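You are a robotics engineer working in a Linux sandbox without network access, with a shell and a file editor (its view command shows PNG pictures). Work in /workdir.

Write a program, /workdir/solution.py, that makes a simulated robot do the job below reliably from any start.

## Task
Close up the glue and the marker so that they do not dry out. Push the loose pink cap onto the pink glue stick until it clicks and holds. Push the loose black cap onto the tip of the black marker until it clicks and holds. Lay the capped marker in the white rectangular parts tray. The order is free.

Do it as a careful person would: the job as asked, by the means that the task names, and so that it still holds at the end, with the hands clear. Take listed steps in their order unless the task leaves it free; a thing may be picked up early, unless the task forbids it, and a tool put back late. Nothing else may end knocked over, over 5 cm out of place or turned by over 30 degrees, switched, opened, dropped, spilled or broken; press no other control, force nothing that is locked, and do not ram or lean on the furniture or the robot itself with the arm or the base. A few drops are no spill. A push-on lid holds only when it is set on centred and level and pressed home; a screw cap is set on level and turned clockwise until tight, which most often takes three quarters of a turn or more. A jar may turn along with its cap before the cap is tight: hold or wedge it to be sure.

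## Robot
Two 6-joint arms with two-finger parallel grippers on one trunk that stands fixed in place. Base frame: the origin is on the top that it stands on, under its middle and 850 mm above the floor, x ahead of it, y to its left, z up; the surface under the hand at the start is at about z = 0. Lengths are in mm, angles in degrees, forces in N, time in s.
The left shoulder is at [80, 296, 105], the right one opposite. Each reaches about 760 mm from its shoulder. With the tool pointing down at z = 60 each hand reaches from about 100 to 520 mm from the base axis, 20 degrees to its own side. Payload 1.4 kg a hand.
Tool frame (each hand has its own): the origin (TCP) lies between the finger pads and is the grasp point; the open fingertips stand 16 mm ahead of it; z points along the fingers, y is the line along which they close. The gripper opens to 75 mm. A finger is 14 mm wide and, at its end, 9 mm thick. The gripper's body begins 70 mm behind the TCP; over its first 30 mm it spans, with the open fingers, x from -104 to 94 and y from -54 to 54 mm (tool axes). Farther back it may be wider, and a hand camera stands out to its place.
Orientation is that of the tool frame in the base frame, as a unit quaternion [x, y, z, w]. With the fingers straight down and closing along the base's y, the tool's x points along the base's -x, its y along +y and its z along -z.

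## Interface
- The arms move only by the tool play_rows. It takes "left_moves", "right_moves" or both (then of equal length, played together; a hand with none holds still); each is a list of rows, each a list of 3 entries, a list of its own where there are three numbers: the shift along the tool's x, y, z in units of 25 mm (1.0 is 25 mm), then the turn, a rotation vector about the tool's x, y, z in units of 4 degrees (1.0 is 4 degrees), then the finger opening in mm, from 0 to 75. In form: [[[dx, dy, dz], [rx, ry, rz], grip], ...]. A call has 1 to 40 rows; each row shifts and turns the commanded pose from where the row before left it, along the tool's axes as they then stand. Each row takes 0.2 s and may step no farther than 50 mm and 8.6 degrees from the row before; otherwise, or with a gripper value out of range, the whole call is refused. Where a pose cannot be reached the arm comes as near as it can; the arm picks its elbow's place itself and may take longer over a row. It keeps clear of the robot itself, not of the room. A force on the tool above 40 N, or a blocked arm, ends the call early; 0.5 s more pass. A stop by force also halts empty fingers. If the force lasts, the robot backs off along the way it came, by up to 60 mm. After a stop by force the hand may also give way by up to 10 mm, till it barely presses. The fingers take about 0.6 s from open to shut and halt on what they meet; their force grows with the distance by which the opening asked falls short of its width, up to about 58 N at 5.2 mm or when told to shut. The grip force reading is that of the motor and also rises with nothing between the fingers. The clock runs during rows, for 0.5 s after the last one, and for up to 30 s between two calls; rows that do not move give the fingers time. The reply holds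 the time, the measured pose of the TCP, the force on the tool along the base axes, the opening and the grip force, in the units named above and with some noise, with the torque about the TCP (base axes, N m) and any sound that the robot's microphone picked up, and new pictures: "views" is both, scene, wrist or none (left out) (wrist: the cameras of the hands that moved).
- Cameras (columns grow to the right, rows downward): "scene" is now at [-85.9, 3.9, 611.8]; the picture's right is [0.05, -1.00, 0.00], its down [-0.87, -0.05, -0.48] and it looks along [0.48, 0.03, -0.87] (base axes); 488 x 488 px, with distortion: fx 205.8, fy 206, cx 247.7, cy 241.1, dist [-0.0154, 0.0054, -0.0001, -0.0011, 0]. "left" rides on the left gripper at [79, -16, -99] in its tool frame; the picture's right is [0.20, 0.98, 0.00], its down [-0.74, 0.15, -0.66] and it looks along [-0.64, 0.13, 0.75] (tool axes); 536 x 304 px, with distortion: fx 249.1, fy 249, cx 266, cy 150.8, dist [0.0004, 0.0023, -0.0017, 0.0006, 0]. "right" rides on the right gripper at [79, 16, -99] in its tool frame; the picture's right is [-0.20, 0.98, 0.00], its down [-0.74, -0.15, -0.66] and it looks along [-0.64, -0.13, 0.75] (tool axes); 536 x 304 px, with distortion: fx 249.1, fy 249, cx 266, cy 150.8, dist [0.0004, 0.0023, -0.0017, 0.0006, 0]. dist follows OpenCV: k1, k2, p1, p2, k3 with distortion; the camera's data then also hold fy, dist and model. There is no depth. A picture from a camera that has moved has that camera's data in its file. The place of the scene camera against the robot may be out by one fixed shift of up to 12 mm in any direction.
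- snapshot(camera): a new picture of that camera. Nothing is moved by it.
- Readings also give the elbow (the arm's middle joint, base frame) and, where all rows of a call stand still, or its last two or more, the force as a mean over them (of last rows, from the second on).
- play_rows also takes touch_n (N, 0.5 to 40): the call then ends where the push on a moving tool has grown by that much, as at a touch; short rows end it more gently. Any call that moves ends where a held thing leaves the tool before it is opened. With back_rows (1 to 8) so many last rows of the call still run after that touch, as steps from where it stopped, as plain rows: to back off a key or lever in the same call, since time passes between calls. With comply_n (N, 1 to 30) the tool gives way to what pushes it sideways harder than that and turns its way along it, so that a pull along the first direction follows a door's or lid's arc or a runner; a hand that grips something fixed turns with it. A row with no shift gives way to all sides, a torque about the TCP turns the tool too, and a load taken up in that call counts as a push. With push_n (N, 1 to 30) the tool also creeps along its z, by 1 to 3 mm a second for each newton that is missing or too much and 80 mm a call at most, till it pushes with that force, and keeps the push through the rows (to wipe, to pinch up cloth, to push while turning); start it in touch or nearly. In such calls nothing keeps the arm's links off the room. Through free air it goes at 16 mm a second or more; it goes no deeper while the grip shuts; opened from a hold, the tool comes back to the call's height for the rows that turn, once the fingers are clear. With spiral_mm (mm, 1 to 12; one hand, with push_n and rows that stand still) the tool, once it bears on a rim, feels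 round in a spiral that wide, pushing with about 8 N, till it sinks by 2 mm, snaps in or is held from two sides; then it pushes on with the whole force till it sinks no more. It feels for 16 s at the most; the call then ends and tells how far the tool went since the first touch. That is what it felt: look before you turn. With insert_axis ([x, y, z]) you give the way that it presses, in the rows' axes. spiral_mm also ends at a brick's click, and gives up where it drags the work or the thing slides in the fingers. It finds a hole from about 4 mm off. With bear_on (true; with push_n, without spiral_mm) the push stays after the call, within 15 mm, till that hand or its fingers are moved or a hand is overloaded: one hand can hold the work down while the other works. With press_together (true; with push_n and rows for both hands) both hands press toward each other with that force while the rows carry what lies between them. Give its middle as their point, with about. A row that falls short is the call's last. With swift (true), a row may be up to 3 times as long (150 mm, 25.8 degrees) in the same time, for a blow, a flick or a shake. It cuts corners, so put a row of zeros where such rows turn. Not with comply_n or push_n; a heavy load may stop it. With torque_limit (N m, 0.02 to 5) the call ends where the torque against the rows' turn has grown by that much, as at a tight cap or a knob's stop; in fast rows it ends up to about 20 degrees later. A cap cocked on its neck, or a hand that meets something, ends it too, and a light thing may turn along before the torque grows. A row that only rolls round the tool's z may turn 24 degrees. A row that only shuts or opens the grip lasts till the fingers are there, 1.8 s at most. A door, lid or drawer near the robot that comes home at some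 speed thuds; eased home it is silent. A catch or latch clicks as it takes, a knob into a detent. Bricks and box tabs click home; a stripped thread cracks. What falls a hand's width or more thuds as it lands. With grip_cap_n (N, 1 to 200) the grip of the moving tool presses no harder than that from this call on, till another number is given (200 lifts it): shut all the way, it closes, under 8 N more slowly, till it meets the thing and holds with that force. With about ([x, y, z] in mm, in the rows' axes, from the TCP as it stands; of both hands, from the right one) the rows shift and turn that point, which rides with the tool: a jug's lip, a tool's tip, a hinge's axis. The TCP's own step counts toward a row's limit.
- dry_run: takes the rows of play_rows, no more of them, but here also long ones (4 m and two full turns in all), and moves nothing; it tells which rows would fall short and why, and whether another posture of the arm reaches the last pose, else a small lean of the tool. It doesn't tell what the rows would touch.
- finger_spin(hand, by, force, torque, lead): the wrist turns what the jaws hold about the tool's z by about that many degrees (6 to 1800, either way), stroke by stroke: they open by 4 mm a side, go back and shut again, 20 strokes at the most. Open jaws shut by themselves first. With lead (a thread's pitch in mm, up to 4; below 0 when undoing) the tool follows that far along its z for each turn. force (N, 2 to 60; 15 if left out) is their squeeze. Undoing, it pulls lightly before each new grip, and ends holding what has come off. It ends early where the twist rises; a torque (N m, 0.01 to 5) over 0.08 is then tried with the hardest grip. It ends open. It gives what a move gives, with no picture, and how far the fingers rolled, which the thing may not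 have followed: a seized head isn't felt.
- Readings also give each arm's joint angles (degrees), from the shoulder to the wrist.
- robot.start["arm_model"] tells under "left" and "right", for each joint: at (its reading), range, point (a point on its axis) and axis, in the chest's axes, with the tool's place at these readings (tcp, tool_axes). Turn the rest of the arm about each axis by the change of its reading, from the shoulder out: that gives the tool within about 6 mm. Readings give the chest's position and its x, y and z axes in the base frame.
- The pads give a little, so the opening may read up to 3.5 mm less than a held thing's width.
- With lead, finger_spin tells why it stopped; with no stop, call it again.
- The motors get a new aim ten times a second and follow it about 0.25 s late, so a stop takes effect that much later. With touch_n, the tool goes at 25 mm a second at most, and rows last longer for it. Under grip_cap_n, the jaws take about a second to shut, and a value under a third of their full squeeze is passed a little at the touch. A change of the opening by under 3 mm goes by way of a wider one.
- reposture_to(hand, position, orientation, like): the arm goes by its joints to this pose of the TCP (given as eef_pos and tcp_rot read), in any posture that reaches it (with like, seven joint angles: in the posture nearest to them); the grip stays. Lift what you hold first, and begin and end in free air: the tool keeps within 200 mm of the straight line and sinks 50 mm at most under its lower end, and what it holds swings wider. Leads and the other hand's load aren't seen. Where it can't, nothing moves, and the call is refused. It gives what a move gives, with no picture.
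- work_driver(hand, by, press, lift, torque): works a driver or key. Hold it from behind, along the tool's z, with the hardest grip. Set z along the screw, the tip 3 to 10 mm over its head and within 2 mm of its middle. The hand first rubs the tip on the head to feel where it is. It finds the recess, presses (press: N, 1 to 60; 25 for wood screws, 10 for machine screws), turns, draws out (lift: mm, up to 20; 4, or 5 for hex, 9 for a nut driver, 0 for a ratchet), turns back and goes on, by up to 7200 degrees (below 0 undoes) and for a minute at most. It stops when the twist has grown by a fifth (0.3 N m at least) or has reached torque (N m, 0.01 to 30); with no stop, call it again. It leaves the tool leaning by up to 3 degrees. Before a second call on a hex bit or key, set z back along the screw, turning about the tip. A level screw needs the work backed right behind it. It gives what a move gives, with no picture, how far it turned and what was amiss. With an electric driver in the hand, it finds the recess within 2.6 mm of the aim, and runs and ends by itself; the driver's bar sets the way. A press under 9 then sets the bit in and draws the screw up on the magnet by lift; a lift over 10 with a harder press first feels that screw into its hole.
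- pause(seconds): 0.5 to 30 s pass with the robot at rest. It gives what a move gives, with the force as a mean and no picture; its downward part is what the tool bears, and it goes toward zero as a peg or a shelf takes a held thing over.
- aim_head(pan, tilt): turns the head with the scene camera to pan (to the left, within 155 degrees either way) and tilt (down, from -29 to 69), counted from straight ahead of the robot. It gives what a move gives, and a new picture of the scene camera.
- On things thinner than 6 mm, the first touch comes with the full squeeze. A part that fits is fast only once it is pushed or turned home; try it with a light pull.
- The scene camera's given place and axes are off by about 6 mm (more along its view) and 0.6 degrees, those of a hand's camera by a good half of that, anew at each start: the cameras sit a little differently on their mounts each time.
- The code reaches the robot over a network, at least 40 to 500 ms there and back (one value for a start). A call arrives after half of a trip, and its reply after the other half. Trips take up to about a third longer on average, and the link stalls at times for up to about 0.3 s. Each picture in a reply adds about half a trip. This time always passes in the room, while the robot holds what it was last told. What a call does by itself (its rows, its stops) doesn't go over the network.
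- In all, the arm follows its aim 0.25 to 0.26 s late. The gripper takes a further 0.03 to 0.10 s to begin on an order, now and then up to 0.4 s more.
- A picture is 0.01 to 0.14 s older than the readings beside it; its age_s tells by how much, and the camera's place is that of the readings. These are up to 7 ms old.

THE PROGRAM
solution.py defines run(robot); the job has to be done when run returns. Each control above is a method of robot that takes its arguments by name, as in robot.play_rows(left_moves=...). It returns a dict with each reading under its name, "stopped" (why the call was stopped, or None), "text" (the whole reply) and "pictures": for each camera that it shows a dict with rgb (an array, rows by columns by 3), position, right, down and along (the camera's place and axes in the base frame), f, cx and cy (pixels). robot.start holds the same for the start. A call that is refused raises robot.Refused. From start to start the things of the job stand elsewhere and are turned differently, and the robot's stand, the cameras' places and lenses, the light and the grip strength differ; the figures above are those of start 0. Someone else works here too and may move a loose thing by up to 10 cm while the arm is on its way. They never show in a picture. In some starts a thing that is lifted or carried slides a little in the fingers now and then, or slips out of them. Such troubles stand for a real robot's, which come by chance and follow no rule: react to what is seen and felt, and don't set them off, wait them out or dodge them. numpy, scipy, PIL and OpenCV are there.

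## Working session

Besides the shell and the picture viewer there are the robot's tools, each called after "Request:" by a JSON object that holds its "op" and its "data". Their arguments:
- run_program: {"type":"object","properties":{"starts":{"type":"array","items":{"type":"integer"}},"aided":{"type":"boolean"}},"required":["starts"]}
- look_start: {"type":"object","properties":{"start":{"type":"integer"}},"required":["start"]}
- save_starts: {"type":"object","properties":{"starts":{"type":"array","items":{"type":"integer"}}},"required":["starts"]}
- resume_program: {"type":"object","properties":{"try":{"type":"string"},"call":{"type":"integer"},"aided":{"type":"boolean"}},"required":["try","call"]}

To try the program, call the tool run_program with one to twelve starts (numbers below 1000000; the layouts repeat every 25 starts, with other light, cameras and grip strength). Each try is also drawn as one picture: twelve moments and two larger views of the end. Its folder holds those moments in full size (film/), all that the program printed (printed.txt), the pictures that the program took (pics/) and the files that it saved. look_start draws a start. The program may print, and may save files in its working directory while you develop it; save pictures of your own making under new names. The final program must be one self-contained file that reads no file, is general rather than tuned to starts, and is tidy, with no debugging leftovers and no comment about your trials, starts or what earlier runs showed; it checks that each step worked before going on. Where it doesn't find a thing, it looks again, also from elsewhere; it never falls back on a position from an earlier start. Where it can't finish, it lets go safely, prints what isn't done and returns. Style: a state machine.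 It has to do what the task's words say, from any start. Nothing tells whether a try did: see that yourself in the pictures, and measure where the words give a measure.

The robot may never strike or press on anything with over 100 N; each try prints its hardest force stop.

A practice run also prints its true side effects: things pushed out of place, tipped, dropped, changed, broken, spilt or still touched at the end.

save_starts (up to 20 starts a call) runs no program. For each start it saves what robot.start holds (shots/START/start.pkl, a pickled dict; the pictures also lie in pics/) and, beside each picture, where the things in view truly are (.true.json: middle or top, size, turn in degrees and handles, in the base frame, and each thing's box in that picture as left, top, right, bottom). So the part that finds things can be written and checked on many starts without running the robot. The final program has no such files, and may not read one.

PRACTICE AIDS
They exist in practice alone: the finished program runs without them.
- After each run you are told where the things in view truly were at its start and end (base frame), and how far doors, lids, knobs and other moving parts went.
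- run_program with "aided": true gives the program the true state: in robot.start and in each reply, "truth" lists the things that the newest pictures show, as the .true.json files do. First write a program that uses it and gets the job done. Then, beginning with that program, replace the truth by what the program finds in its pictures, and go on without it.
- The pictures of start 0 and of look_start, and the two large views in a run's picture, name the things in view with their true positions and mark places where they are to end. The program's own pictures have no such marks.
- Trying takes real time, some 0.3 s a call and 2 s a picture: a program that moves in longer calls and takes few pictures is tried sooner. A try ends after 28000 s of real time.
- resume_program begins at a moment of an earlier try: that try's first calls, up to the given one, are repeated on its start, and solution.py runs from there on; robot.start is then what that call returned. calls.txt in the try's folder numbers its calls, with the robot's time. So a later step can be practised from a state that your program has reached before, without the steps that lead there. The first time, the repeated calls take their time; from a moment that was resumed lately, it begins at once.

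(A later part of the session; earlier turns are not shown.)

```bash
cd /workdir; cat src/30_vision.py src/35_fit.py
```

```text
# ---------------------------------------------------------------- cameras

# Edges of a finger as (x, distance out from its pad, z) in the tool frame.
FINGER = np.array([[5.42, 0.56, 16.85], [5.42, 2.96, 16.85], [5.97, 7.57, -11.17],
                   [6.66, 22.0, -47.2], [-7.66, 0.56, 18.46], [-59.2, 0.56, -55.0],
                   [7.0, 0.56, -65.0], [7.0, 25.0, -65.0], [-59.2, 12.0, -65.0],
                   [-7.66, 2.96, 18.46]])
FINGER_EDGES = ((0, 1, 0.5, 0.5, 1), (1, 2, 0.15, 0.9, 10), (2, 3, 0.08, 0.85, 14),
                (4, 0, 0.3, 0.7, 2), (5, 4, 0.45, 0.93, 14))

# For each look, the values of its layer of a picture that are surely not, and well may be, on it.
INSIDE = {PLAIN: (0.22, 0.42), DARK: (0.75, 0.5), PINK: (0.16, -0.05), LIGHT: (-0.35, -0.6)}


def finger_corners(opening, side):
    corners = FINGER.copy()
    corners[:, 1] = side * (opening / 2 + corners[:, 1])
    return corners


class View:
    """A picture with its lens. A hand's camera stands at tool @ mount."""

    def __init__(self, picture, hand=None, tool=None, mount=None, opening=None):
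        self.rgb = np.asarray(picture["rgb"], np.float32)
        self.size = np.array(self.rgb.shape[1::-1])
        self.focus = np.array([picture["f"], picture.get("fy", picture["f"])], float)
        self.centre = np.array([picture["cx"], picture["cy"]], float)
        self.dist = np.array(picture.get("dist", np.zeros(5)), float)
        u, _, vt = np.linalg.svd(np.column_stack([picture[k] for k in ("right", "down", "along")]))
        self.pose = frame(u @ vt, picture["position"])
        self.hand, self.tool, self.opening = hand, tool, opening
        if hand:
            self.mount = inverse(tool) @ self.pose if mount is None else mount
            self.pose = tool @ self.mount
        self.table = self._table_colour()
        self.even = self.rgb / self.table
        grey = self.even.mean(2)
        self.layers = {PLAIN: grey, DARK: grey, LIGHT: -grey,
                       PINK: self.even[..., 1] - 0.7 * self.even[..., 0]}

    def _table_colour(self):
        """The commonest light, nearly grey colour."""
        pixels = self.rgb[::4, ::4].reshape(-1, 3)
        pixels = pixels[np.ptp(pixels, axis=1) < 0.3 * pixels.max(1)]
        level = pixels.mean(1)
        return np.median(pixels[level > 0.7 * np.percentile(level, 90)], axis=0) + 1.0

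    def project(self, points, pose=None):
        pose = self.pose if pose is None else pose
        seen = (np.asarray(points, float) - pose[:3, 3]) @ pose[:3, :3]
        x, y = np.moveaxis(seen[..., :2] / np.maximum(seen[..., 2:], 5.0), -1, 0).clip(-3, 3)
        k1, k2, p1, p2, k3 = self.dist
        r2 = x * x + y * y
        swell = 1 + r2 * (k1 + r2 * (k2 + r2 * k3))
        bent = np.stack([x * swell + 2 * p1 * x * y + p2 * (r2 + 2 * x * x),
                         y * swell + p1 * (r2 + 2 * y * y) + 2 * p2 * x * y], -1)
        return bent * self.focus + self.centre

    def inside(self, pixels, margin=3):
        return ((pixels > margin) & (pixels < self.size - 1 - margin)).all(-1)

    def normals(self, points, tangents, outward, pose=None):
        """Pixels of edge points, and the edge's outward normals in the picture."""
        pixels = self.project(points, pose)
        along = unit(self.project(points + 0.1 * tangents, pose) - pixels)
        normal = np.column_stack([along[:, 1], -along[:, 0]])
        out = self.project(points + 0.1 * outward, pose) - pixels
        return pixels, normal * np.where((normal * out).sum(1) < 0, -1, 1)[:, None]

    def covered(self, points, radius):
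        """Mask of the pixels that balls round the points cover."""
        mask = np.zeros(self.rgb.shape[:2], np.uint8)
        for (u, v), depth in zip(self.project(points), carry(inverse(self.pose), points)[:, 2]):
            if depth > 20:
                cv2.circle(mask, (int(u), int(v)), int(self.focus[0] * radius / depth + 1), 1, -1)
        return mask > 0


def sample(image, pixels):
    """Bilinear values of an image at an array of pixels."""
    flat = np.asarray(pixels, np.float32).reshape(-1, 2)
    padded = np.resize(flat, (len(flat) // 1024 + 1, 1024, 2))
    values = cv2.remap(image, padded, None, cv2.INTER_LINEAR, borderMode=cv2.BORDER_REPLICATE)
    return values.reshape((-1,) + image.shape[2:])[:len(flat)].reshape(
        pixels.shape[:-1] + image.shape[2:])


def find_edges(view, pixels, normals, looks, reach):
    """Offsets along the normals to the best edge within reach, and its contrast."""
    steps = np.arange(-reach - 3, reach + 3.01, 0.25)
    sideways = np.column_stack([normals[:, 1], -normals[:, 0]])
    line = pixels[:, None] + normals[:, None] * steps[:, None]
    profile = np.zeros(line.shape[:2])
    for look in np.unique(looks):
        for slide in (-1.0, 0.0, 1.0):
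            which = looks == look
            profile[which] += sample(view.layers[look],
                                     line[which] + slide * sideways[which, None]) / 3
    rise, steps = profile[:, 8:] - profile[:, :-8], steps[4:-4]
    strength = np.where((looks == PLAIN)[:, None], np.abs(rise), rise)
    peaks = np.zeros(strength.shape, bool)
    peaks[:, 1:-1] = (strength[:, 1:-1] >= strength[:, 2:]) & (strength[:, 1:-1] > strength[:, :-2])
    merit = np.sqrt(np.clip(strength, 0, 0.4)) * np.exp(-0.5 * (steps / reach) ** 2)
    best = np.argmax(merit * (peaks & (np.abs(steps) <= reach)), axis=1)
    rows = np.arange(len(best))
    contrast = strength[rows, best] * (best > 0)
    rise = rise * np.sign(rise[rows, best])[:, None]
    weight = np.clip(rise - 0.7 * contrast[:, None], 0, None)
    weight *= np.abs(steps - steps[best][:, None]) <= 1.5
    return (weight * steps).sum(1) / (weight.sum(1) + 1e-9), contrast


def match_outline(view, pixels, normals, looks, reach, swing=0.0, zoom=0.0):
    """The outline shifted (px), turned (degrees) and zoomed to where the picture bears it out.

    Also returns about how many of its points lie on an edge there, with their colour inside.
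    """
    pad, maps = 2 * reach + 3, {}
    for look in np.unique(looks):
        layer = view.layers[look]
        smooth = np.subtract(*(cv2.GaussianBlur(layer, (0, 0), blur) for blur in (1.2, 4)))
        images = [cv2.Sobel(smooth, cv2.CV_32F, dx, 1 - dx) / 8 for dx in (1, 0)]
        wrong, right = INSIDE[look]
        images.append(((layer - wrong) / (right - wrong)).clip(0, 1))
        maps[look] = [np.pad(image, pad) for image in images]
    middle = pixels.mean(0)
    span = np.linalg.norm(pixels - middle, axis=1).max()
    shifts = np.arange(-reach, reach + 1)
    nearness = 1 - 0.1 * (shifts[:, None] ** 2 + shifts ** 2) / reach ** 2

    def spread(limit, step):
        count = int(limit / step + 0.5)
        return np.arange(-count, count + 1) * step

    def window(image, pixel):
        u, v = np.round(pixel).astype(int) + pad - reach
        return image[v:v + len(shifts), u:u + len(shifts)]

    best = (pixels, 0.0)
    for angle, growth in itertools.product(spread(swing, np.degrees(2.5 / span)),
                                           spread(zoom, max(0.025, 2.5 / span))):
        rot = turn(Z * angle)[:2, :2]
        moved = (pixels - middle) @ rot.T * (1 + growth) + middle
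        near = view.inside(moved, -reach)
        score = np.zeros((len(shifts),) * 2, np.float32)
        for pixel, normal, look in zip(moved[near], normals[near] @ rot.T, looks[near]):
            (nx, ny), (gx, gy) = normal.tolist(), (window(m, pixel) for m in maps[look][:2])
            step = gx * nx + gy * ny
            clean = ((np.abs(step) if look == PLAIN else step) - np.abs(gx * ny - gy * nx)).clip(0)
            score += (clean / (clean + (0.012 if look in (PLAIN, LIGHT) else 0.025))
                      * window(maps[look][2], pixel - 1.5 * normal))
        score *= nearness
        row, column = np.unravel_index(score.argmax(), score.shape)
        if score.max() > best[1]:
            best = (moved + [shifts[column], shifts[row]], score.max())
    return best


def refine(misfit, x, sigma, weights, tolerance, expected=0.0):
    """Robust Gauss-Newton steps on misfit(x), with x drawn to what is expected by its sigma."""
    for _ in range(3):
        residual = misfit(x)
        slope = np.array([misfit(x + 1e-3 * e) - residual for e in np.eye(len(x))]).T / 1e-3
        w = weights / (1 + (residual / tolerance) ** 2)
        x = x - np.linalg.solve(slope.T @ (slope * w[:, None]) + np.diag(sigma ** -2.0),
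                                slope.T @ (w * residual) + (x - expected) / sigma ** 2)
    return x


def calibrate_mount(views):
    """Where a hand's camera sits on its tool, from the outline of its own fingers.

    Returns the mount and the share of the outline that was found.
    """
    outlines = []
    for view in views:
        parts = []
        for side in (1, -1):
            corners = finger_corners(view.opening, side)
            for a, b, first, last, count in FINGER_EDGES:
                if a >= 4 and side * view.mount[1, 3] > 0 and view.opening < 45:
                    continue
                edge = corners[b] - corners[a]
                out = Z if a == 0 else side * Y * (1 if a < 4 else -1)
                parts.append((corners[a] + np.linspace(first, last, count)[:, None] * edge,
                              np.tile(unit(edge), (count, 1)), np.tile(out, (count, 1))))
        outlines.append([np.concatenate(column) for column in zip(*parts)])

    def mount(x):
        return frame(turn(x[3:]) @ views[0].mount[:3, :3], views[0].mount[:3, 3] + x[:3])

    x, sigma = np.zeros(6), np.array([3.0, 3.0, 3.0, 0.3, 0.3, 0.3])
    for reach in (None, 6, 3, 2, 2):
        found = []
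        for view, (points, tangents, outward) in zip(views, outlines):
            pixels, normals = view.normals(points, tangents, outward, mount(x))
            looks = np.full(len(points), DARK)
            if reach is None:
                edges, good = match_outline(view, pixels, normals, looks, 22)[0], looks > 0
            else:
                shift, contrast = find_edges(view, pixels, normals, looks, reach)
                edges, good = pixels + normals * shift[:, None], contrast > 0.12
            found.append((view, points, edges, normals, good))

        def misfit(x):
            return np.concatenate([((view.project(points, mount(x)) - edges) * normals).sum(1)
                                   for view, points, edges, normals, _ in found])

        good = np.concatenate([f[4] for f in found])
        x = refine(misfit, x, sigma, good * (0.2 if reach is None else 10.0), (reach or 20) / 4)
    return mount(x), np.mean(good & (np.abs(misfit(x)) < 0.7))


# ---------------------------------------------------------------- fitting things to pictures

ARM_DOUBT = np.array([10.0, 10.0, 7.0, 2.5, 2.5, 2.5])
ON_TABLE = np.array([5.0, 5.0, 0.3, 0.3, 0.3, 10.0])
IN_HAND = np.array([3.0, 0.6, 3.0, 1.0, 6.0, 1.0])


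def erred(tool, error):
    """The true pose of a tool that is off its reading by a shift and a turn."""
    return frame(turn(error[3:]) @ tool[:3, :3], tool[:3, 3] + error[:3])


class Thing:
    """A shape with its pose: in the tool frame of the hand that holds it, or in the base frame."""

    def __init__(self, shape, pose, hand=None):
        self.shape, self.pose, self.hand = shape, pose, hand

    @property
    def axis(self):
        return self.pose[..., :3, 2]

    @property
    def upright(self):
        return np.all(np.abs(self.axis[..., 2]) > 0.7)

    def point(self, height):
        return self.pose[..., :3, 3] + height * self.axis

    @property
    def middle(self):
        return self.point(self.shape.length / 2)

    def matches(self, other):
        return (self.shape is other.shape and self.upright == other.upright
                and norm(self.middle - other.middle) < 25)

    def surface(self):
        return carry(self.pose, self.shape.surface())

    def distance(self, points):
        return self.shape.distance(carry(inverse(self.pose), points))

    def flipped(self):
        return Thing(self.shape, axis_frame(-self.axis, self.point(self.shape.length)), self.hand)

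    def corrected(self, x):
        pivot = np.zeros(3) if self.hand else self.middle
        return Thing(self.shape, shifted(swung(self.pose, turn(x[3:]), pivot), x[:3]), self.hand)


def lying(shape, middle, yaw, incline=0.0):
    axis = about(Z, yaw) @ about(-Y, incline) @ X
    return Thing(shape, axis_frame(axis, middle - shape.length / 2 * axis, Z))


class Fit:
    """Poses of things and of the hands that see them, fitted together to the edges in the views.

    doubt is how far (mm) the things may lie from where they are expected, and errors how far
    each hand was last found from its reading. Afterwards tools are the true tool poses, things
    the corrected things, placed the same in the base frame, and support[hand, i] the share of
    thing i's visible outline that this hand's view bears out.
    """

    def __init__(self, views, things, doubt, errors, others=()):
        self.views, self.given, self.others = views, things, others
        self.sigma = np.concatenate([ARM_DOUBT] * len(views)
                                    + [IN_HAND if t.hand else ON_TABLE for t in things])
        x = np.concatenate([errors[view.hand] for view in views] + [np.zeros(6)] * len(things))
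        pairs = list(itertools.product(range(len(views)), range(len(things))))
        pairs.sort(key=lambda pair: (things[pair[1]].hand != views[pair[0]].hand,
                                     -things[pair[1]].shape.length))
        self.found, start = {}, x
        for rough, (v, t) in itertools.product((doubt, 12, 5) if doubt > 12 else (doubt,), pairs):
            own = things[t].hand == views[v].hand
            self._gather(x, v, t, doubt=min(rough, 10) if own else rough)
            for tolerance in (rough + 3, 3):
                x = refine(self._misfit, x, self.sigma, 0.1 * self._weights(), tolerance, start)
        for near in (4, 2.5, 1.5, 1.5):
            for v, t in pairs:
                self._gather(x, v, t, near=near)
            x = refine(self._misfit, x, self.sigma, 3.0 * self._weights(), near / 3)
        self.errors = {view.hand: x[6 * v:6 * v + 6] for v, view in enumerate(views)}
        self.tools, self.things, self.placed = self._unpack(x)
        self.support, self.count, self.poor = {}, {}, set()
        for (v, t), (points, edges, normals, weights) in self.found.items():
            pixels = views[v].project(carry(self.placed[t].pose, points), self._eye(self.tools, v))
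            good = (np.abs(((pixels - edges) * normals).sum(1)) < 1.1) & (weights > 0.2)
            self.support[views[v].hand, t] = good.sum() / max(len(good), 1)
            self.count[views[v].hand, t] = int(good.sum())
            if len(good) > 20 and good.mean() < (0.85 if things[t].shape is TRAY else 0.66):
                self.poor.add((views[v].hand, t))

    def sees(self, hand, i):
        return self.support[hand, i] > 0.52 and self.count[hand, i] >= 12

    def merit(self):
        return sum(self.count[pair] * support for pair, support in self.support.items())

    def turned_cap(self):
        return self.things[0]

    def _unpack(self, x):
        blocks = x.reshape(-1, 6)
        tools = {view.hand: erred(view.tool, block) for view, block in zip(self.views, blocks)}
        things = [t.corrected(b) for t, b in zip(self.given, blocks[len(self.views):])]
        placed = [Thing(t.shape, tools[t.hand] @ t.pose) if t.hand else t for t in things]
        return tools, things, placed

    def _eye(self, tools, v):
        return tools[self.views[v].hand] @ self.views[v].mount

    def _gather(self, x, v, t, near=0.0, doubt=0.0):
        """Pair the visible outline of thing t with places in view v, as a whole or edge by edge."""
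        tools, _, placed = self._unpack(x)
        view, eye, pose = self.views[v], self._eye(tools, v), placed[t].pose
        local_eye = carry(inverse(pose), eye[:3, 3])
        points, tangents, outward, looks = placed[t].shape.outline(local_eye)
        world = carry(pose, points)
        pixels, normals = view.normals(world, tangents @ pose[:3, :3].T,
                                       outward @ pose[:3, :3].T, eye)
        hidden = placed[t].shape.hides(local_eye, points, -0.2)
        for other in placed[:t] + placed[t + 1:] + list(self.others):
            back = inverse(other.pose)
            hidden |= other.shape.hides(carry(back, eye[:3, 3]), carry(back, world), -0.3)
        for holder in self.views:
            back = inverse(tools[holder.hand])
            hidden |= fingers_hide(holder.opening, carry(back, eye[:3, 3]), carry(back, world))
        share = doubt / np.median(norm(world - eye[:3, 3]))
        reach = int(min(3 + share * view.focus[0], 80))
        keep = ~hidden & view.inside(pixels, 6 - reach)
        points, pixels, normals, looks = points[keep], pixels[keep], normals[keep], looks[keep]
        if len(points) < 4:
            self.found[v, t] = (points, pixels, normals, np.zeros(len(points)))
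        elif doubt:
            swing = 2 + doubt / (8 if placed[t].upright or placed[t].hand else 2)
            edges, score = match_outline(view, pixels, normals, looks, reach, swing,
                                         min(0.7 * share, 0.2))
            seen = view.inside(edges)
            self.found[v, t] = (points, edges, normals, 1.0 * seen * (score > 3 + seen.sum() / 8))
        else:
            shift, contrast = find_edges(view, pixels, normals, looks, near)
            floor = np.where(np.isin(looks, (PLAIN, LIGHT)), 0.05, 0.12)
            self.found[v, t] = (points, pixels + normals * shift[:, None], normals,
                                np.clip(contrast, 0, None) ** 2 / (contrast ** 2 + floor ** 2))

    def _weights(self):
        return np.concatenate([found[3] for found in self.found.values()])

    def _misfit(self, x):
        tools, _, placed = self._unpack(x)
        return np.concatenate([
            ((self.views[v].project(carry(placed[t].pose, points), self._eye(tools, v)) - edges)
             * normals).sum(1) for (v, t), (points, edges, normals, _) in self.found.items()])


def find_load(view, load):
    """Where a thing is that has slid in the fingers of the hand whose view this is."""
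    fits = [Fit([view], [load.corrected(np.r_[0, 0, 0, pivot * Y])], 10, {view.hand: np.zeros(6)})
            for pivot in range(-48, 49, 12)]
    return max(fits, key=Fit.merit).things[0]


def find_posture(view, shape, place):
    """How a thing stands or lies that is near a place on the table."""
    postures = [Thing(shape, offset(place))]
    postures += [lying(shape, place + shape.radius * Z, yaw) for yaw in range(0, 180, 30)]
    return max((Fit([view], [posture], 40, {view.hand: np.zeros(6)}) for posture in postures),
               key=Fit.merit).things[0]


def best_fit(views, things, doubt, errors, others):
    """A Fit or, where that is poor, the best of several from other starts."""
    fit = Fit(views, things, doubt, errors, others)
    things = list(things)
    for view, (i, thing) in itertools.product(views, enumerate(things)):
        if thing.hand == view.hand and (view.hand, i) in fit.poor:
            things[i] = find_load(view, thing)
    starts = [(0 * X, max(doubt, 20))]
    if len(views) == 1:
        starts += [(0 * X, 2 * doubt)] * (doubt > 20)
        starts += [(10 * way, max(doubt, 20)) for way in (X, -X, Y, -Y)]
    for nudge, doubt in starts:
        if fit.poor:
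            nudged = {hand: error + np.r_[nudge, 0, 0, 0] for hand, error in errors.items()}
            fit = max(fit, Fit(views, things, doubt, nudged, others), key=Fit.merit)
    return fit


def fingers_hide(opening, eye, points, grow=1.0):
    """Which of the points the fingers hide from eye; all in the tool frame."""
    share = np.linspace(0, 1, 60) ** 1.5
    x, y, z = np.moveaxis(points[:, None] + share[:, None] * (eye - points)[:, None], -1, 0)
    out = np.abs(y) - opening / 2
    finger = ((z < 18 + grow) & (z > -65) & (x < 7 + grow) & (x > -8 - grow + 0.7 * (z - 18))
              & (out > 0.5 - grow) & (out < np.interp(z, (-50, -11, 18), (25, 7.6, 3)) + grow))
    body = (z <= -58) & (z > -170) & (x < 10) & (x > -100) & (np.abs(y) < 56)
    return (finger | body).any(1)
```

```bash
cd /workdir; cat src/40_find.py src/50_arm.py src/55_rig.py
```

```text
# ---------------------------------------------------------------- finding things on the table

CELL = 3.0
GROUND = np.stack(np.meshgrid(np.arange(30, 700, CELL), np.arange(-480, 480, CELL), [8.0],
                              indexing="ij"), -1)[:, :, 0]
COLOUR = {PLAIN: (1.0, 1.0, 1.0), DARK: (0.2, 0.2, 0.2), PINK: (1.22, 0.47, 0.6)}


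def unlike(seen, expected):
    """From 0 to 1, how much two colours differ; both are relative to the table's."""
    red, green, blue = np.moveaxis(seen - expected, -1, 0)
    return np.minimum(np.sqrt(((red + green + blue) / 1.2) ** 2 + ((red - green) / 0.7) ** 2
                              + ((blue - green) / 0.28) ** 2), 1.0)


class Sight:
    """A picture of the table, searched for things. hidden marks the pixels that show the arms."""

    def __init__(self, view, hidden, bases):
        self.view, self.eye = view, view.pose[:3, 3]
        self.hidden, self.bases = hidden.astype(np.float32), bases
        pixels = view.project(GROUND)
        self.open = self.shows(pixels) & ~self.at_base(GROUND)
        plan = sample(view.even, pixels)
        table = self.open & (plan.mean(2) > 0.6) & (np.ptp(plan, axis=2) < 0.2)
        weight = table[..., None].astype(np.float32)
        self.level = ((cv2.blur(plan * weight, (61, 61)) + 0.02)
                      / (cv2.blur(weight, (61, 61))[..., None] + 0.02))
        self.plan = plan / self.level

    def shows(self, pixels):
        return self.view.inside(pixels) & (sample(self.hidden, pixels) < 0.5)

    def at_base(self, points):
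        """Which points lie at the plate that an arm stands on."""
        return np.any([(np.abs(points - base)[..., :2] < (115, 175)).all(-1)
                       for base in self.bases], axis=0)

    def find(self, shape):
        """Likely poses of a shape as (merit, thing), the best first; a merit of 1 is perfect."""
        if shape is TRAY:
            return self._find_tray()
        start, end, _, look = max((s for s in shape.sections if s[3] != PLAIN),
                                  key=lambda s: (s[3] == PINK, s[1] - s[0]))
        key = (start + end) / 2
        found = []
        for cell in self._blobs(look):
            for upright in (True, False):
                height = key if upright else shape.radius
                ray = GROUND[cell] - self.eye
                place = self.eye + ray * (height - self.eye[2]) / ray[2]
                best = np.zeros(3)
                for shifts, yaws in (((-4, 0, 4), np.arange(0, 360, 8)), ((-4, -2, 0, 2, 4), (-3, 0, 3))):
                    trials = best + list(itertools.product(shifts, shifts, [0] if upright else yaws))
                    axes = np.tile(Z, (len(trials), 1)) if upright else heading(trials[:, 2])
                    feet = place + trials * (1, 1, 0) - key * axes
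                    merit = self._merit(shape, feet, axes, self.level[cell])
                    i = merit.argmax()
                    best = trials[i]
                found.append((merit[i], Thing(shape, axis_frame(axes[i], feet[i]))))
        return sorted(found, key=lambda entry: -entry[0])

    def _blobs(self, look):
        """Cells at the middle of small dark or pink patches."""
        red, green, blue = np.moveaxis(self.plan, -1, 0)
        if look == PINK:
            mark = np.minimum(red - green, 4 * (blue - green)).clip(0, 1)
        else:
            mark = (1 - self.plan.max(2)).clip(0, 1)
        near = cv2.GaussianBlur(mark, (0, 0), 1.8)
        far = cv2.GaussianBlur(mark, (0, 0), 7)
        peak = (near - far) * self.open * (far < 0.4)
        cells = np.argwhere((peak >= cv2.dilate(peak, np.ones((5, 5)))) & (peak > 0.1))
        return sorted(map(tuple, cells), key=lambda cell: far[cell] - peak[cell])[:30]

    def _merit(self, shape, feet, axes, level):
        """How well the colours on and round the shape fit, for each foot and axis."""
        ray = unit(self.eye - feet - shape.length / 2 * axes)
        front = unit(across(ray, axes))
        side = np.cross(axes, front)
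        on, expected, leeway, weights, beside = [], [], [], [], []
        for start, end, radius, look in shape.sections:
            count = int((end - start) / 8) + 1
            for height in start + (np.arange(count) + 0.5) * (end - start) / count:
                centre = feet + height * axes
                beside += [centre + sign * (radius + 6) * side for sign in (1, -1)]
                for angle in np.radians((-45, 0, 45) if radius > 5 else (0,)):
                    normal = front * np.cos(angle) + side * np.sin(angle)
                    shade = np.interp(normal[:, 2], (-1, 0, 1), (0.3, 0.68, 1.1))
                    on.append(centre + radius * normal)
                    expected.append(times(shade, np.array(COLOUR[look])))
                    leeway.append(1.4 if look == PINK else 1.0)
                    weights.append(count ** -0.5)
        onward, facing = unit(across(axes, ray)), np.abs(dot(axes, ray))
        for height, sign, section in ((0, -1, 0), (shape.length, 1, -1)):
            reach = sign * (6 + facing * shape.sections[section][2])
            beside += [feet + height * axes + times(reach, onward) + slide * side for slide in (-4, 4)]
        on, beside = (sample(self.view.even, self.view.project(p)) / level for p in (on, beside))
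        expected, leeway, weights = np.array(expected), np.array(leeway)[:, None], np.array(weights)
        expected = times((on.sum(-1) / expected.sum(-1)).clip(1 / leeway, leeway), expected)
        gain = weights @ (unlike(on, 1.0) - unlike(on, expected)) / (weights @ unlike(expected, 1.0))
        return gain - (unlike(beside, 0.97) ** 2).mean(0)

    def _find_tray(self):
        """The tray shows as a thin dark rectangle round a light floor."""
        grey = self.plan.mean(2)
        lines = cv2.morphologyEx(grey, cv2.MORPH_BLACKHAT, np.ones((5, 5))).clip(0, 0.12) / 0.12
        lines *= self.open
        floor = np.interp(grey, (0.8, 1.0), (0, 1)) * (np.ptp(self.plan, axis=2) < 0.2)
        cells = (np.indices((67, 67, 1)).transpose(1, 2, 3, 0)[:, :, 0] - (33, 33, 0)) * CELL
        rim, found = (Tray.OUTER + Tray.INNER) / 2, []
        for yaw in range(0, 180, 3):
            local = (cells @ about(Z, yaw))[..., :2]
            walls = [np.exp(-0.5 * ((sign * local[..., way] - rim[way]) / 2.5) ** 2)
                     * (np.abs(local[..., 1 - way]) < rim[1 - way])
                     for way in (0, 1) for sign in (1, -1)]
            inside = 1.0 * (np.abs(local) < rim - 8).all(-1)
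            merit = np.mean([np.sqrt(cv2.filter2D(lines, -1, wall / wall.sum()).clip(0))
                             for wall in walls], axis=0) ** 1.5
            merit *= cv2.filter2D(floor, -1, inside / inside.sum())
            cell = np.unravel_index(merit.argmax(), merit.shape)
            found.append((merit[cell], Thing(TRAY, frame(about(Z, yaw), GROUND[cell] * (1, 1, 0)))))
        return sorted(found, key=lambda entry: -entry[0])


# ---------------------------------------------------------------- arms

DOWN = np.diag([-1.0, 1.0, -1.0])
LINK = 55.0  # radius of the arm round its spine
STIFFNESS = np.array([300.0, 300.0, 300.0, 22.0, 12.0, 12.0])  # of the joints, N m per radian


def attitude(yaw, pitch=0.0, lean=0.0):
    """Fingers down, camera at the back as seen along yaw; pitch tips the fingers forward."""
    return about(Z, yaw) @ about(-Y, pitch) @ about(X, lean) @ DOWN


def spin(axis, radians):
    return Rotation.from_rotvec(np.outer(radians, axis))


def angle_about(axis, a, b):
    return np.arctan2(np.cross(a, b) @ axis, dot(a, b) - (a @ axis) * (b @ axis))


class Chain:
    """Kinematics of one arm: a base joint, three parallel joints, a tilt and a roll."""

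    def __init__(self, model, chest):
        used = [i for i, (low, high) in enumerate(model["range"]) if high > low]
        self.zero = np.array(model["at"], float)[used]
        self.range = np.array(model["range"], float)[used]
        self.points = np.array(model["point"], float)[used] + chest
        self.axes = unit(np.array(model["axis"], float)[used])
        u, _, vt = np.linalg.svd(np.array(model["tool_axes"], float).T)
        self.home = frame(u @ vt, np.array(model["tcp"]) + chest)
        self.base = self.points[0] * (1, 1, 0)
        self.crossing = self.points[4] - across(self.points[4] - self.points[5], self.axes[5])

    def _moves(self, angles):
        """How each link has moved from where the model shows it."""
        moves = [np.eye(4)]
        for point, axis, angle in zip(self.points, self.axes, np.transpose(angles - self.zero)):
            moves.append(moves[-1] @ pinned(about(axis, angle), point, point))
        return moves[1:]

    def pose(self, angles):
        return self._moves(angles)[-1] @ self.home

    def spine(self, angles):
        """Points along the middle of the upper arm, the forearm and the wrist."""
        _, shoulder, elbow, wrist, tilt, _ = map(carry, self._moves(angles), self.points)
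        centres = [a + share * (b - a) for a, b in ((shoulder, elbow), (elbow, wrist))
                   for share in (0.25, 0.5, 0.75, 1.0)]
        return np.stack(centres + [tilt], -2)

    def outreach(self, angles):
        """How far the wrist is out from the zone over the base where the arm loses its way."""
        moves = self._moves(angles)
        outward = moves[0][..., :3, :3] @ unit(across(self.crossing - self.base, Z))
        return dot(carry(moves[4], self.crossing) - self.base, outward) - 35

    def braced(self, pose, point, force):
        """The command under which the soft joints stay at pose and push with a force (N).

        The force and the point where it acts are given in the tool frame.
        """
        angles = self.solve(pose)[0][0]
        place, push = carry(pose, point), pose[:3, :3] @ force
        torques = [np.cross(move[:3, :3] @ axis, (place - carry(move, at)) / 1000) @ push
                   for move, axis, at in zip(self._moves(angles), self.axes, self.points)]
        return pose @ inverse(self.pose(angles)) @ self.pose(angles + np.degrees(torques / STIFFNESS))

    def solve(self, poses):
        """Joint angles for each pose, and the degrees left to the nearest joint limit."""
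        move = np.reshape(poses, (-1, 4, 4)) @ inverse(self.home)
        base, shoulder, elbow, wrist, _, _ = self.points
        up, side, _, _, tilt_axis, roll_axis = self.axes
        goal = carry(move, self.crossing)
        swing = angle_about(up, self.crossing - base, goal - base)
        goal = spin(up, -swing).apply(goal - base) + base
        rest = spin(up, -swing) * Rotation.from_matrix(move[:, :3, :3])
        pointing = rest.apply(roll_axis)
        sense = np.sign(np.cross(tilt_axis, roll_axis) @ side)
        tilt = sense * (np.arcsin((pointing @ side).clip(-1, 1)) - np.arcsin(roll_axis @ side))
        pitch = angle_about(side, spin(tilt_axis, tilt).apply(roll_axis), pointing)
        roll = angle_about(roll_axis, side,
                           (spin(tilt_axis, -tilt) * spin(side, -pitch) * rest).apply(side))
        span = goal - spin(side, pitch).apply(self.crossing - wrist) - shoulder
        upper, fore = elbow - shoulder, wrist - elbow
        cosine = (dot(span, span) - upper @ upper - fore @ fore) / (2 * norm(upper) * norm(fore))
        bent = angle_about(side, upper, fore)
        bend = np.sign(bent) * np.arccos(cosine.clip(-1, 1)) - bent
        lift = angle_about(side, upper + spin(side, bend).apply(fore), span)
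        angles = self.zero + np.degrees([swing, lift, bend, pitch - lift - bend, tilt, roll]).T
        middle = self.range.mean(1)
        angles = (angles - middle + 180) % 360 - 180 + middle
        room = np.minimum(angles - self.range[:, 0], self.range[:, 1] - angles).min(1)
        straight = np.degrees(np.arccos(cosine.clip(-1, 1))) - 60 * (cosine - 1).clip(0)
        return angles, np.min([room, straight - 15, self.outreach(angles) / 3], axis=0)


def hand_points(hand, opening):
    """Points on the outside of a hand, in its tool frame."""
    points = []
    for z in (17, 10, 2, -8, -20, -34, -48, -62):
        far = np.interp(z, (-62, -45, -20, 17), (-100, -60, -34, -8))
        thick = np.interp(z, (-50, -11, 17), (25, 9, 5))
        for x in np.linspace(7, far, int((7 - far) / 16) + 2):
            out = opening / 2 + thick * (1 if z > -12 else max(0.4, 1 + x / 100))
            points += [(x, s * y, z) for s in (1, -1) for y in (opening / 2, out)]
    points += itertools.product(np.linspace(-104, 12, 7), np.linspace(-54, 54, 7), [-66])
    points += itertools.product(np.linspace(-104, 12, 4), np.linspace(-54, 54, 4), [-95])
    for x, y, z in itertools.product((62, 79, 96), (-18, 0, 18), (-84, -118)):
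        points.append((x, y - 16 * SIDE[hand], z))
    points += [(x, -16 * SIDE[hand], -122) for x in (0, 20, 40)]
    for angle, z in itertools.product(range(0, 360, 45), (-125, -160, -195)):
        points.append(heading(angle) * 36 + (-44, 0, z))
    return np.array(points, float)


class Setback(Exception):
    """A step did not work out."""


def line(start, goal, step=40.0, sweep=7.0):
    """Poses in even steps along the straight way from start to goal."""
    count = max(norm(goal[:3, 3] - start[:3, 3]) / step,
                norm(turn_vector(goal[:3, :3] @ start[:3, :3].T)) / sweep)
    count = int(count) + 1
    return [between(start, goal, (i + 1) / count) for i in range(count)]


class Rig:
    """The robot's arms and cameras, with what was last asked of them and last read."""

    def __init__(self, robot):
        self.robot, self.reply = robot, robot.start
        chest = np.array(robot.start["chest position"], float)
        self.chains = {hand: Chain(robot.start["arm_model"][hand], chest) for hand in HANDS}
        self.command = {hand: self.tool(hand) for hand in HANDS}
        self.grip = {hand: min(self.opening(hand), 75.0) for hand in HANDS}
        self.mounts = dict.fromkeys(HANDS)
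        self.errors = {hand: np.zeros(6) for hand in HANDS}
        self.clicked = False

    def tool(self, hand):
        return frame(Rotation.from_quat(self.reply[hand + "_tcp_rot"]).as_matrix(),
                     self.reply[hand + "_eef_pos"])

    def true_tool(self, hand):
        return erred(self.tool(hand), self.errors[hand])

    def opening(self, hand):
        return float(self.reply[hand + "_opening"])

    def _listen(self, reply):
        self.clicked |= any(sound in reply.get("heard", "") for sound in ("snap", "click"))
        return reply

    def view(self, camera):
        picture = self._listen(self.robot.snapshot(camera=camera))["pictures"][camera]
        if camera not in HANDS:
            return View(picture)
        return View(picture, camera, self.tool(camera), self.mounts[camera], self.opening(camera))

    def play(self, paths):
        """Lead each hand through its poses; a hand with fewer waits at its last."""
        count = max(len(path) for path in paths.values())
        for first in range(0, count, 40):
            self.reply = self.robot.play_rows(**{
                hand + "_moves": [self._row(hand, path[min(i, len(path) - 1)])
                                  for i in range(first, min(first + 40, count))]
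                for hand, path in paths.items()})
            self._listen(self.reply)
            if self.reply["stopped"] or "out of reach" in self.reply["text"]:
                self.command.update({hand: self.tool(hand) for hand in paths})
                raise Setback(f"a move ended early ({self.reply['stopped'] or 'out of reach'})")

    def _row(self, hand, pose):
        step = inverse(self.command[hand]) @ pose
        self.command[hand] = pose
        return [(step[:3, 3] / 25).tolist(), (turn_vector(step[:3, :3]) / 4).tolist(),
                float(self.grip[hand])]

    def move(self, hand, *poses, step=35.0):
        legs = zip((self.command[hand], *poses), poses)
        self.play({hand: [pose for start, goal in legs for pose in line(start, goal, step)]})

    def set_grip(self, hand, opening):
        self.grip[hand] = opening
        self.play({hand: [self.command[hand]]})

    def aimed(self, hand, goal):
        """The command that brings the true tool to goal."""
        return self.command[hand] @ inverse(self.true_tool(hand)) @ goal

    def steer(self, hand, goal, within=1.0, step=12.0):
        """Bring the true tool to goal, making up for what the soft joints fall short."""
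        for _ in range(3):
            self.move(hand, self.aimed(hand, goal), step=step)
            if norm(self.true_tool(hand)[:3, 3] - goal[:3, 3]) < within:
                break
```

```bash
cd /workdir; cat src/60_space.py src/65_plan.py
```

```text
# ---------------------------------------------------------------- free space
# A margin of 1 is ample room; at 0 there is none.

AMPLE_ANGLE, AMPLE_GAP = 14.0, 25.0  # to a joint's limit, to an obstacle
VOXELS = np.stack(np.meshgrid(np.arange(100, 621, 8.0), np.arange(-520, 521, 8.0),
                              np.arange(4, 160, 10.0), indexing="ij"), -1)
POLE = np.array([(-5 - 0.21 * z, 0, z) + 26 * heading(angle)
                 for z in range(0, 520, 12) for angle in range(0, 360, 30)])
SPHERE = np.array([np.sqrt(1 - z * z) * heading(137.5 * i) + z * Z
                   for i, z in enumerate(np.linspace(-0.98, 0.98, 60))])


class Clutter:
    """Where other things may stand: as high as their outlines in the head's pictures allow.

    Red parts lie flat and the green pallet is low; what is blue or dark may be tall.
    """

    def __init__(self):
        self.marked = np.zeros(VOXELS.shape[:3], bool)

    def update(self, sight, things):
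        red, green, blue = np.moveaxis(sight.view.even, -1, 0)
        dark = sight.view.even.max(2) < 0.3
        tall = np.select([red > 1.6 * green + 0.1, green > 1.4 * blue + 0.1,
                          dark | (blue > 1.4 * red + 0.1)], [8.0, 58.0, 160.0]).astype(np.float32)
        tall = cv2.morphologyEx(tall, cv2.MORPH_CLOSE, np.ones((21, 21)))
        pixels = sight.view.project(VOXELS)
        seen = sight.shows(pixels)
        self.marked[seen] = (sample(tall, pixels) > VOXELS[..., 2])[seen]
        floor = VOXELS[:, :, 0]
        self.marked[sight.at_base(floor)] = False
        for thing in things:
            self.marked[thing.distance(floor) < 28] = False

    def points(self):
        return VOXELS[np.logical_and.accumulate(self.marked, axis=2)]


def nearest(tree, points, limit=50):
    """For each set of points, the least distance to those of a tree, up to a limit."""
    return tree.query(points, distance_upper_bound=limit)[0].min(-1).clip(None, limit)


def narrowed(margin, judge):
    """The margins, lowered by a costlier judge of those that still leave room."""
    live = np.flatnonzero(margin > 0)
    if len(live):
        margin[live] = np.minimum(margin[live], judge(live))
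    return margin


class Space:
    """The room that one arm has. points ride on its tool; those marked low may near the table."""

    def __init__(self, chain, points, low, obstacles):
        self.chain, self.points, self.low, self.tree = chain, points, low, cKDTree(obstacles)

    def clearance(self, angles):
        """The least gap between the arm and anything else, for each set of joint angles."""
        points = carry(self.chain.pose(angles), self.points)
        to_base = np.maximum(norm((points - self.chain.base)[..., :2]) - 55, points[..., 2] - 160)
        return np.min([nearest(self.tree, points), points[:, ~self.low, 2].min(1), to_base.min(1),
                       nearest(self.tree, self.chain.spine(angles)[:, 3:], 100) - LINK,
                       self.chain.outreach(angles)], axis=0)

    def reach(self, *stages):
        """The margin to the joints' limits over some stages, each a stack of poses."""
        return np.min([self.chain.solve(poses)[1] for poses in stages], axis=0) / AMPLE_ANGLE

    def narrow(self, margin, *stages):
        """The margins, lowered by the reach and the clearance at these stages."""
        margin = np.minimum(margin, self.reach(*stages))
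        for poses in stages:
            narrowed(margin, lambda i: self.clearance(self.chain.solve(poses[i])[0]) / AMPLE_GAP)
        return margin


class Pair:
    """The room that the two arms leave each other, and each other's cameras."""

    def __init__(self, rig, openings):
        self.chains, self.eyes = rig.chains, {hand: rig.mounts[hand][:3, 3] for hand in HANDS}
        self.trees = {hand: cKDTree(hand_points(hand, openings[hand])) for hand in HANDS}

    def _gap(self, hand, poses, points, limit=50):
        return nearest(self.trees[hand], carry(inverse(poses[hand]), points), limit)

    def clearance(self, poses):
        spines = {hand: chain.spine(chain.solve(poses[hand])[0])
                  for hand, chain in self.chains.items()}
        gaps = [self._gap("right", poses, carry(poses["left"], self.trees["left"].data)),
                norm(spines["left"][:, None] - spines["right"][:, :, None]).min((1, 2)) - 2 * LINK]
        gaps += [self._gap(hand, poses, spines[OTHER[hand]], 100) - LINK for hand in HANDS]
        return np.min(gaps, axis=0)

    def sight(self, poses, target, axis):
        """The margin by which both cameras see a point on an axis, from above and two sides."""
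        rays = {hand: carry(poses[hand], self.eyes[hand]) - target for hand in HANDS}
        sides = [unit(across(ray, axis)) for ray in rays.values()]
        margins = [norm(np.cross(*sides)) / 0.4 - 1]
        for hand, ray in rays.items():
            way = target[..., None, :] + np.linspace(0.15, 1, 16)[:, None] * ray[:, None]
            margins += [unit(ray)[:, 2] / 0.35, self._gap(OTHER[hand], poses, way) / 8 - 0.5]
        return np.min(margins, axis=0)


# ---------------------------------------------------------------- planning

RANDOM = np.random.default_rng(0)
ENOUGH = 0.3  # the least margin of a plan that is carried out
SLACK = 22.0  # how much wider than a thing the fingers open

# Where a hand waits: out of the way, but with a load not over the pallet.
PARK = {hand: frame(attitude(10 * SIDE[hand], 35), (220, 330 * SIDE[hand], 190)) for hand in HANDS}
HOLD = {"left": PARK["left"], "right": frame(attitude(40, 25), (195, -140, 170))}

# Poses on the way to a grasp, in the frame of the tool at the grasp.
NEAR, BACK, LOOK = offset((0, 0, -35)), offset((0, 0, -70)), offset((35, 0, -110))

# Where along its axis a thing is gripped, and the slant (least, best, most) that its working end
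# then has: the angle from the fingers' direction toward the hand's camera.
Grip = collections.namedtuple("Grip", "station sense slants")
GRIPS = {GLUE_CAP: Grip(25, -1, (18, 27, 68)), MARKER_CAP: Grip(25, -1, (18, 30, 78)),
         MARKER: Grip(76, 1, (62, 84, 104)), CLOSED_MARKER: Grip(64, 1, (-180, 105, 180)),
         GLUE: Grip(42, 1, (84, 95, 115)), CLOSED_GLUE: Grip(91, -1, (18, 27, 68))}

# A cap, its body and the two as one. Along the body, the cap's mouth passes the neck's end at
# gate, if it is no more than play off centre, and is home at seat.
Closure = collections.namedtuple("Closure", "cap body closed gate seat play")
GLUE_CLOSURE = Closure(GLUE_CAP, GLUE, CLOSED_GLUE, 87.6, 66.5, 1.2)
MARKER_CLOSURE = Closure(MARKER_CAP, MARKER, CLOSED_MARKER, 108.2, 93.0, 0.8)
STAND_OFF = 44.0  # between a cap's mouth and its body's tip, before they have been measured

Plan = collections.namedtuple("Plan", "margin pose")


def search(rate, *spans, count=900, rounds=5):
    """The best-rated point within the spans and its rating, by sampling ever closer round it."""
    low, high = np.transpose(spans)
    points = RANDOM.uniform(low, high, (count, len(spans)))
    for step in range(rounds):
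        merit = rate(*points.T)
        best = points[np.argsort(-merit)[:8]]
        scatter = RANDOM.normal(size=(min(count // 3, 400), len(spans))) * (high - low) / 10
        points = np.vstack([best, best[RANDOM.integers(8, size=len(scatter))]
                            + scatter * 0.6 ** step]).clip(low, high)
    return merit.max(), best[:1].T


def slant(thing, tool):
    end = GRIPS[thing.shape].sense * thing.axis
    return np.degrees(np.arctan2(dot(end, tool[..., :3, 0]), dot(end, tool[..., :3, 2])))


class Planner:
    """Chooses poses and ways that leave the arms ample room among the things as last seen."""

    def __init__(self, rig, things):
        self.rig, self.things, self.clutter = rig, things, Clutter()

    def load(self, hand):
        return next((thing for thing in self.things.values() if thing.hand == hand), None)

    def rest(self, hand):
        return (HOLD if self.load(hand) else PARK)[hand]

    def _load_points(self, hand):
        load = self.load(hand)
        return load.surface() if load else np.zeros((0, 3))

    def arm(self, hand, pose):
        """The spine of an arm, and points on its hand and load, with its tool at pose."""
        chain = self.rig.chains[hand]
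        points = np.vstack([hand_points(hand, self.rig.opening(hand)), self._load_points(hand)])
        return chain.spine(chain.solve(pose)[0][0]), carry(pose, points)

    def _obstacles(self, skip=None, arms=()):
        """Points on all that is about, but for one shape; arms holds pairs of hand and pose."""
        parts = [POLE, self.clutter.points()]
        parts += [thing.surface() for shape, thing in self.things.items()
                  if not thing.hand and shape is not skip]
        for spine, points in itertools.starmap(self.arm, arms):
            parts += [points, (spine[:, None] + LINK * SPHERE).reshape(-1, 3)]
        return np.vstack(parts)

    def _work_space(self, hand, opening, extra, skip=None, alone=True):
        """For work near the table; alone, with the other arm at rest."""
        points = np.vstack([hand_points(hand, opening), extra])
        low = (points[:, 2] > -12) | (np.arange(len(points)) >= len(points) - len(extra))
        arms = [(OTHER[hand], self.rest(OTHER[hand]))] if alone else []
        return Space(self.rig.chains[hand], points, low, self._obstacles(skip, arms))

    def route(self, hand, goal):
        """The poses of a way to goal, bent round what is in between; None if there is none."""
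        chain, other = self.rig.chains[hand], OTHER[hand]
        obstacles = self._obstacles(arms=[(other, self.rig.tool(other))])
        own = self.arm(hand, np.eye(4))[1]
        space = Space(chain, own, np.zeros(len(own), bool), obstacles)
        ends = chain.solve([self.rig.command[hand], goal])[0]
        share = np.linspace(0, 1, 20)[:, None]
        first, last = space.clearance(ends)
        wanted = np.minimum(first + 200 * share, last + 200 * (1 - share)).clip(None, 38)[:, 0]

        def way(*bends, share=share):
            bend = np.sin(np.pi * share).clip(0) ** 0.8 * np.transpose(bends)[:, None]
            return (ends[0] + share * (ends[1] - ends[0]) + bend).clip(*(chain.range + (1, -1)).T)

        def gaps(*bends):
            return space.clearance(way(*bends).reshape(-1, 6)).reshape(-1, len(share))

        def rate(*bends):
            lack = (wanted - gaps(*bends)).clip(0)
            return -lack.max(1) - lack.mean(1) - norm(np.transpose(bends)) / 8

        bends = np.zeros((6, 1))
        if rate(*bends) < -6:
            bends = max((rate(*bends)[0], bends), search(rate, *[(-35, 35)] * 6, count=90),
                        key=lambda found: found[0])[1]
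        if gaps(*bends).min() < min(6, first - 2):
            return None
        count = int((np.abs(ends[1] - ends[0]) + 2 * np.abs(bends[:, 0])).max() / 3.5) + 2
        poses = chain.pose(way(*bends, share=np.linspace(0, 1, count)[:, None])[0])
        return [*poses[1:-1], goal]

    def _grasping(self, shape, hand, usable=True):
        """A function that gives the grasps of a thing at some yaws and pitches, with margins.

        A usable grasp is one to work with. Any other only has to let the thing be laid down.
        """
        station, _, (least, best, most) = GRIPS[shape]
        sight_line = np.outer(np.linspace(0.3, 1, 6), self.rig.mounts[hand][:3, 3])
        space = self._work_space(hand, 2 * shape.radius + SLACK, sight_line, skip=shape)

        def grasps(thing, yaw, pitch):
            if thing.upright:
                depth, place = 8, thing.middle * (1, 1, 0) + station * Z
            else:
                yaw = bearing(thing.axis) + 180 * (yaw > 0)
                depth = (19 - pitch / 18 - shape.radius) / np.cos(np.radians(pitch))
                place = thing.point(station)
            rot = attitude(yaw, pitch)
            poses = frame(rot, place - times(depth, rot[..., 2]))
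            slants, margin = slant(thing, poses), np.ones(len(poses))
            if usable:
                margin[(slants < least) | (slants > most)] = -9
                cost = np.minimum(np.abs(slants - best), 30) / 150
            else:
                cost = np.abs(np.abs(slants) - 90) / 200
            return space.narrow(margin, poses, poses @ NEAR, poses @ LOOK) - cost, poses
        return grasps

    def grasp(self, thing, hand, usable=True, pitches=(-32, 46)):
        grasps = self._grasping(thing.shape, hand, usable)
        margin, best = search(lambda *p: grasps(thing, *p)[0], (-180, 180), pitches)
        return Plan(margin, grasps(thing, *best)[1][0])

    def setting(self, hand, taker=None):
        """A tool pose that sets the hand's load on the table, where the taker can grasp it.

        The load is stood up if that can be done; else it is laid down, to sink flat when let go.
        """
        load = self.load(hand)
        shape = load.shape
        space = self._work_space(hand, 2 * shape.radius + SLACK, load.surface())
        grasps = taker and self._grasping(shape, taker)

        def settings(upright, x, y, yaw, incline, *grasp):
            place = times(x, X) + times(y, Y)
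            if upright:
                thing = released = Thing(shape, frame(about(Z, yaw), place))
            else:
                thing = lying(shape, place + shape.radius * Z, yaw)
                lift = shape.length / 2 * np.abs(np.sin(np.radians(incline)))
                released = lying(shape, thing.middle + times(lift, Z), yaw, incline)
            poses = released.pose @ inverse(load.pose)
            sunk = (-carry(poses, space.points[space.low])[..., 2].min(1)).clip(0)
            poses = shifted(poses, times(sunk, Z))
            margin = grasps(thing, *grasp)[0] if taker else np.ones(len(x))
            margin = space.narrow(margin, poses, poses @ NEAR, poses @ LOOK)
            return margin - norm(place - (290, 40, 0)) / 1000 - np.abs(incline) / 120, poses

        for upright in (False,) if shape in (MARKER, CLOSED_MARKER) else (True, False):
            margin, best = search(lambda *p: settings(upright, *p)[0], (170, 420), (-180, 260),
                                  (-180, 180), (-45, 45), (-180, 180), (-32, 46), count=8000)
            if margin > ENOUGH:
                break
        return Plan(margin, settings(upright, *best)[1][0])

    def laying(self, hand):
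        """A tool pose that holds the hand's load just over the floor of the tray."""
        load, tray = self.load(hand), self.things[TRAY]
        radius, half = load.shape.radius, load.shape.length / 2
        space = self._work_space(hand, 2 * radius + SLACK / 2, np.zeros((0, 3)))

        def layings(x, y, yaw, incline, roll, drop):
            height = Tray.FLOOR + radius + drop + half * np.abs(np.sin(np.radians(incline)))
            thing = lying(load.shape, np.column_stack([x, y, height]), yaw, incline)
            poses = tray.pose @ thing.pose @ frame(about(Z, roll), 0 * Z) @ inverse(load.pose)
            spare = Tray.spare(thing)
            tips = carry(poses, space.points[space.low])[..., 2].min(1) - Tray.FLOOR
            margin = np.minimum(spare / 10, tips + 0.5).clip(None, 1)
            margin = space.narrow(margin, poses, poses @ NEAR, poses @ LOOK)
            return margin - (height - Tray.FLOOR - radius) / 60, poses

        margin, best = search(lambda *p: layings(*p)[0], (-5, 5), (-15, 15), (-180, 180),
                              (-20, 20), (-40, 40), (3, 14), count=6000, rounds=7)
        return Plan(margin, layings(*best)[1][0])

    def meeting(self, closure):
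        """Tool poses at which the cap stands off the tip of its body, seen by both cameras.

        A body that is held comes to meet the cap. One that stands is watched by the free hand.
        """
        cap, body = self.things[closure.cap], self.things[closure.body]
        hand, other, tip = cap.hand, OTHER[cap.hand], body.shape.length
        openings = {hand: 2 * cap.shape.radius + SLACK, other: self.rig.opening(other)}
        pair = Pair(self.rig, {side: self.rig.opening(side) for side in HANDS})
        spaces = {side: self._work_space(side, openings[side], self._load_points(side),
                                         body.shape if side == hand else None, alone=False)
                  for side in HANDS}
        eye = self.rig.mounts[other][:3, 3]

        def held(x, y, z, yaw, incline, roll):
            poses = (lying(body.shape, np.column_stack([x, y, z]), yaw, incline).pose
                     @ frame(about(Z, roll), 0 * Z))
            return poses, poses @ inverse(body.pose), z / 1000

        def standing(yaw, pitch, lean, reach, dip):
            rot = attitude(yaw, pitch, lean)
            aim = eye - times(reach, about(Y, dip) @ unit(eye))
            return body.pose, frame(rot, body.point(tip) - dot(rot, aim[:, None])), reach / 500

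        def meetings(roll, *where):
            place, other_poses, cost = (held if body.hand else standing)(*where)
            far, seated = ({other: other_poses,
                            hand: place @ frame(about(Z, roll), height * Z) @ inverse(cap.pose)}
                           for height in (tip + STAND_OFF, closure.seat))
            target = np.broadcast_to(carry(place, closure.seat * Z), (len(roll), 3))
            axis = np.broadcast_to(place[..., :3, 2], target.shape)
            margin = np.minimum(spaces[other].reach(other_poses), 1)
            margin = np.minimum(margin, spaces[hand].reach(far[hand], seated[hand]))

            def some(poses, i):
                return {side: poses[side][i] for side in HANDS}

            narrowed(margin, lambda i: pair.sight(some(seated, i), target[i], axis[i]))
            narrowed(margin, lambda i: pair.clearance(some(far, i)) / AMPLE_GAP)
            narrowed(margin, lambda i: pair.clearance(some(seated, i)) / (AMPLE_GAP / 2))
            margin = spaces[other].narrow(margin, other_poses)
            margin = spaces[hand].narrow(margin, far[hand], seated[hand], seated[hand] @ BACK)
            return margin - cost, far, cost

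        spans = ([(220, 420), (-130, 130), (70, 200), (-180, 180), (-40, 50), (-100, 100)]
                 if body.hand else [(-130, 130), (10, 48), (-25, 25), (160, 300), (-12, 12)])
        _, best = search(lambda *p: meetings(*p)[0], (-180, 180), *spans, count=20000, rounds=9)
        merit, far, cost = meetings(*best)
        return Plan((merit + cost)[0], {side: far[side][0] for side in HANDS})
```

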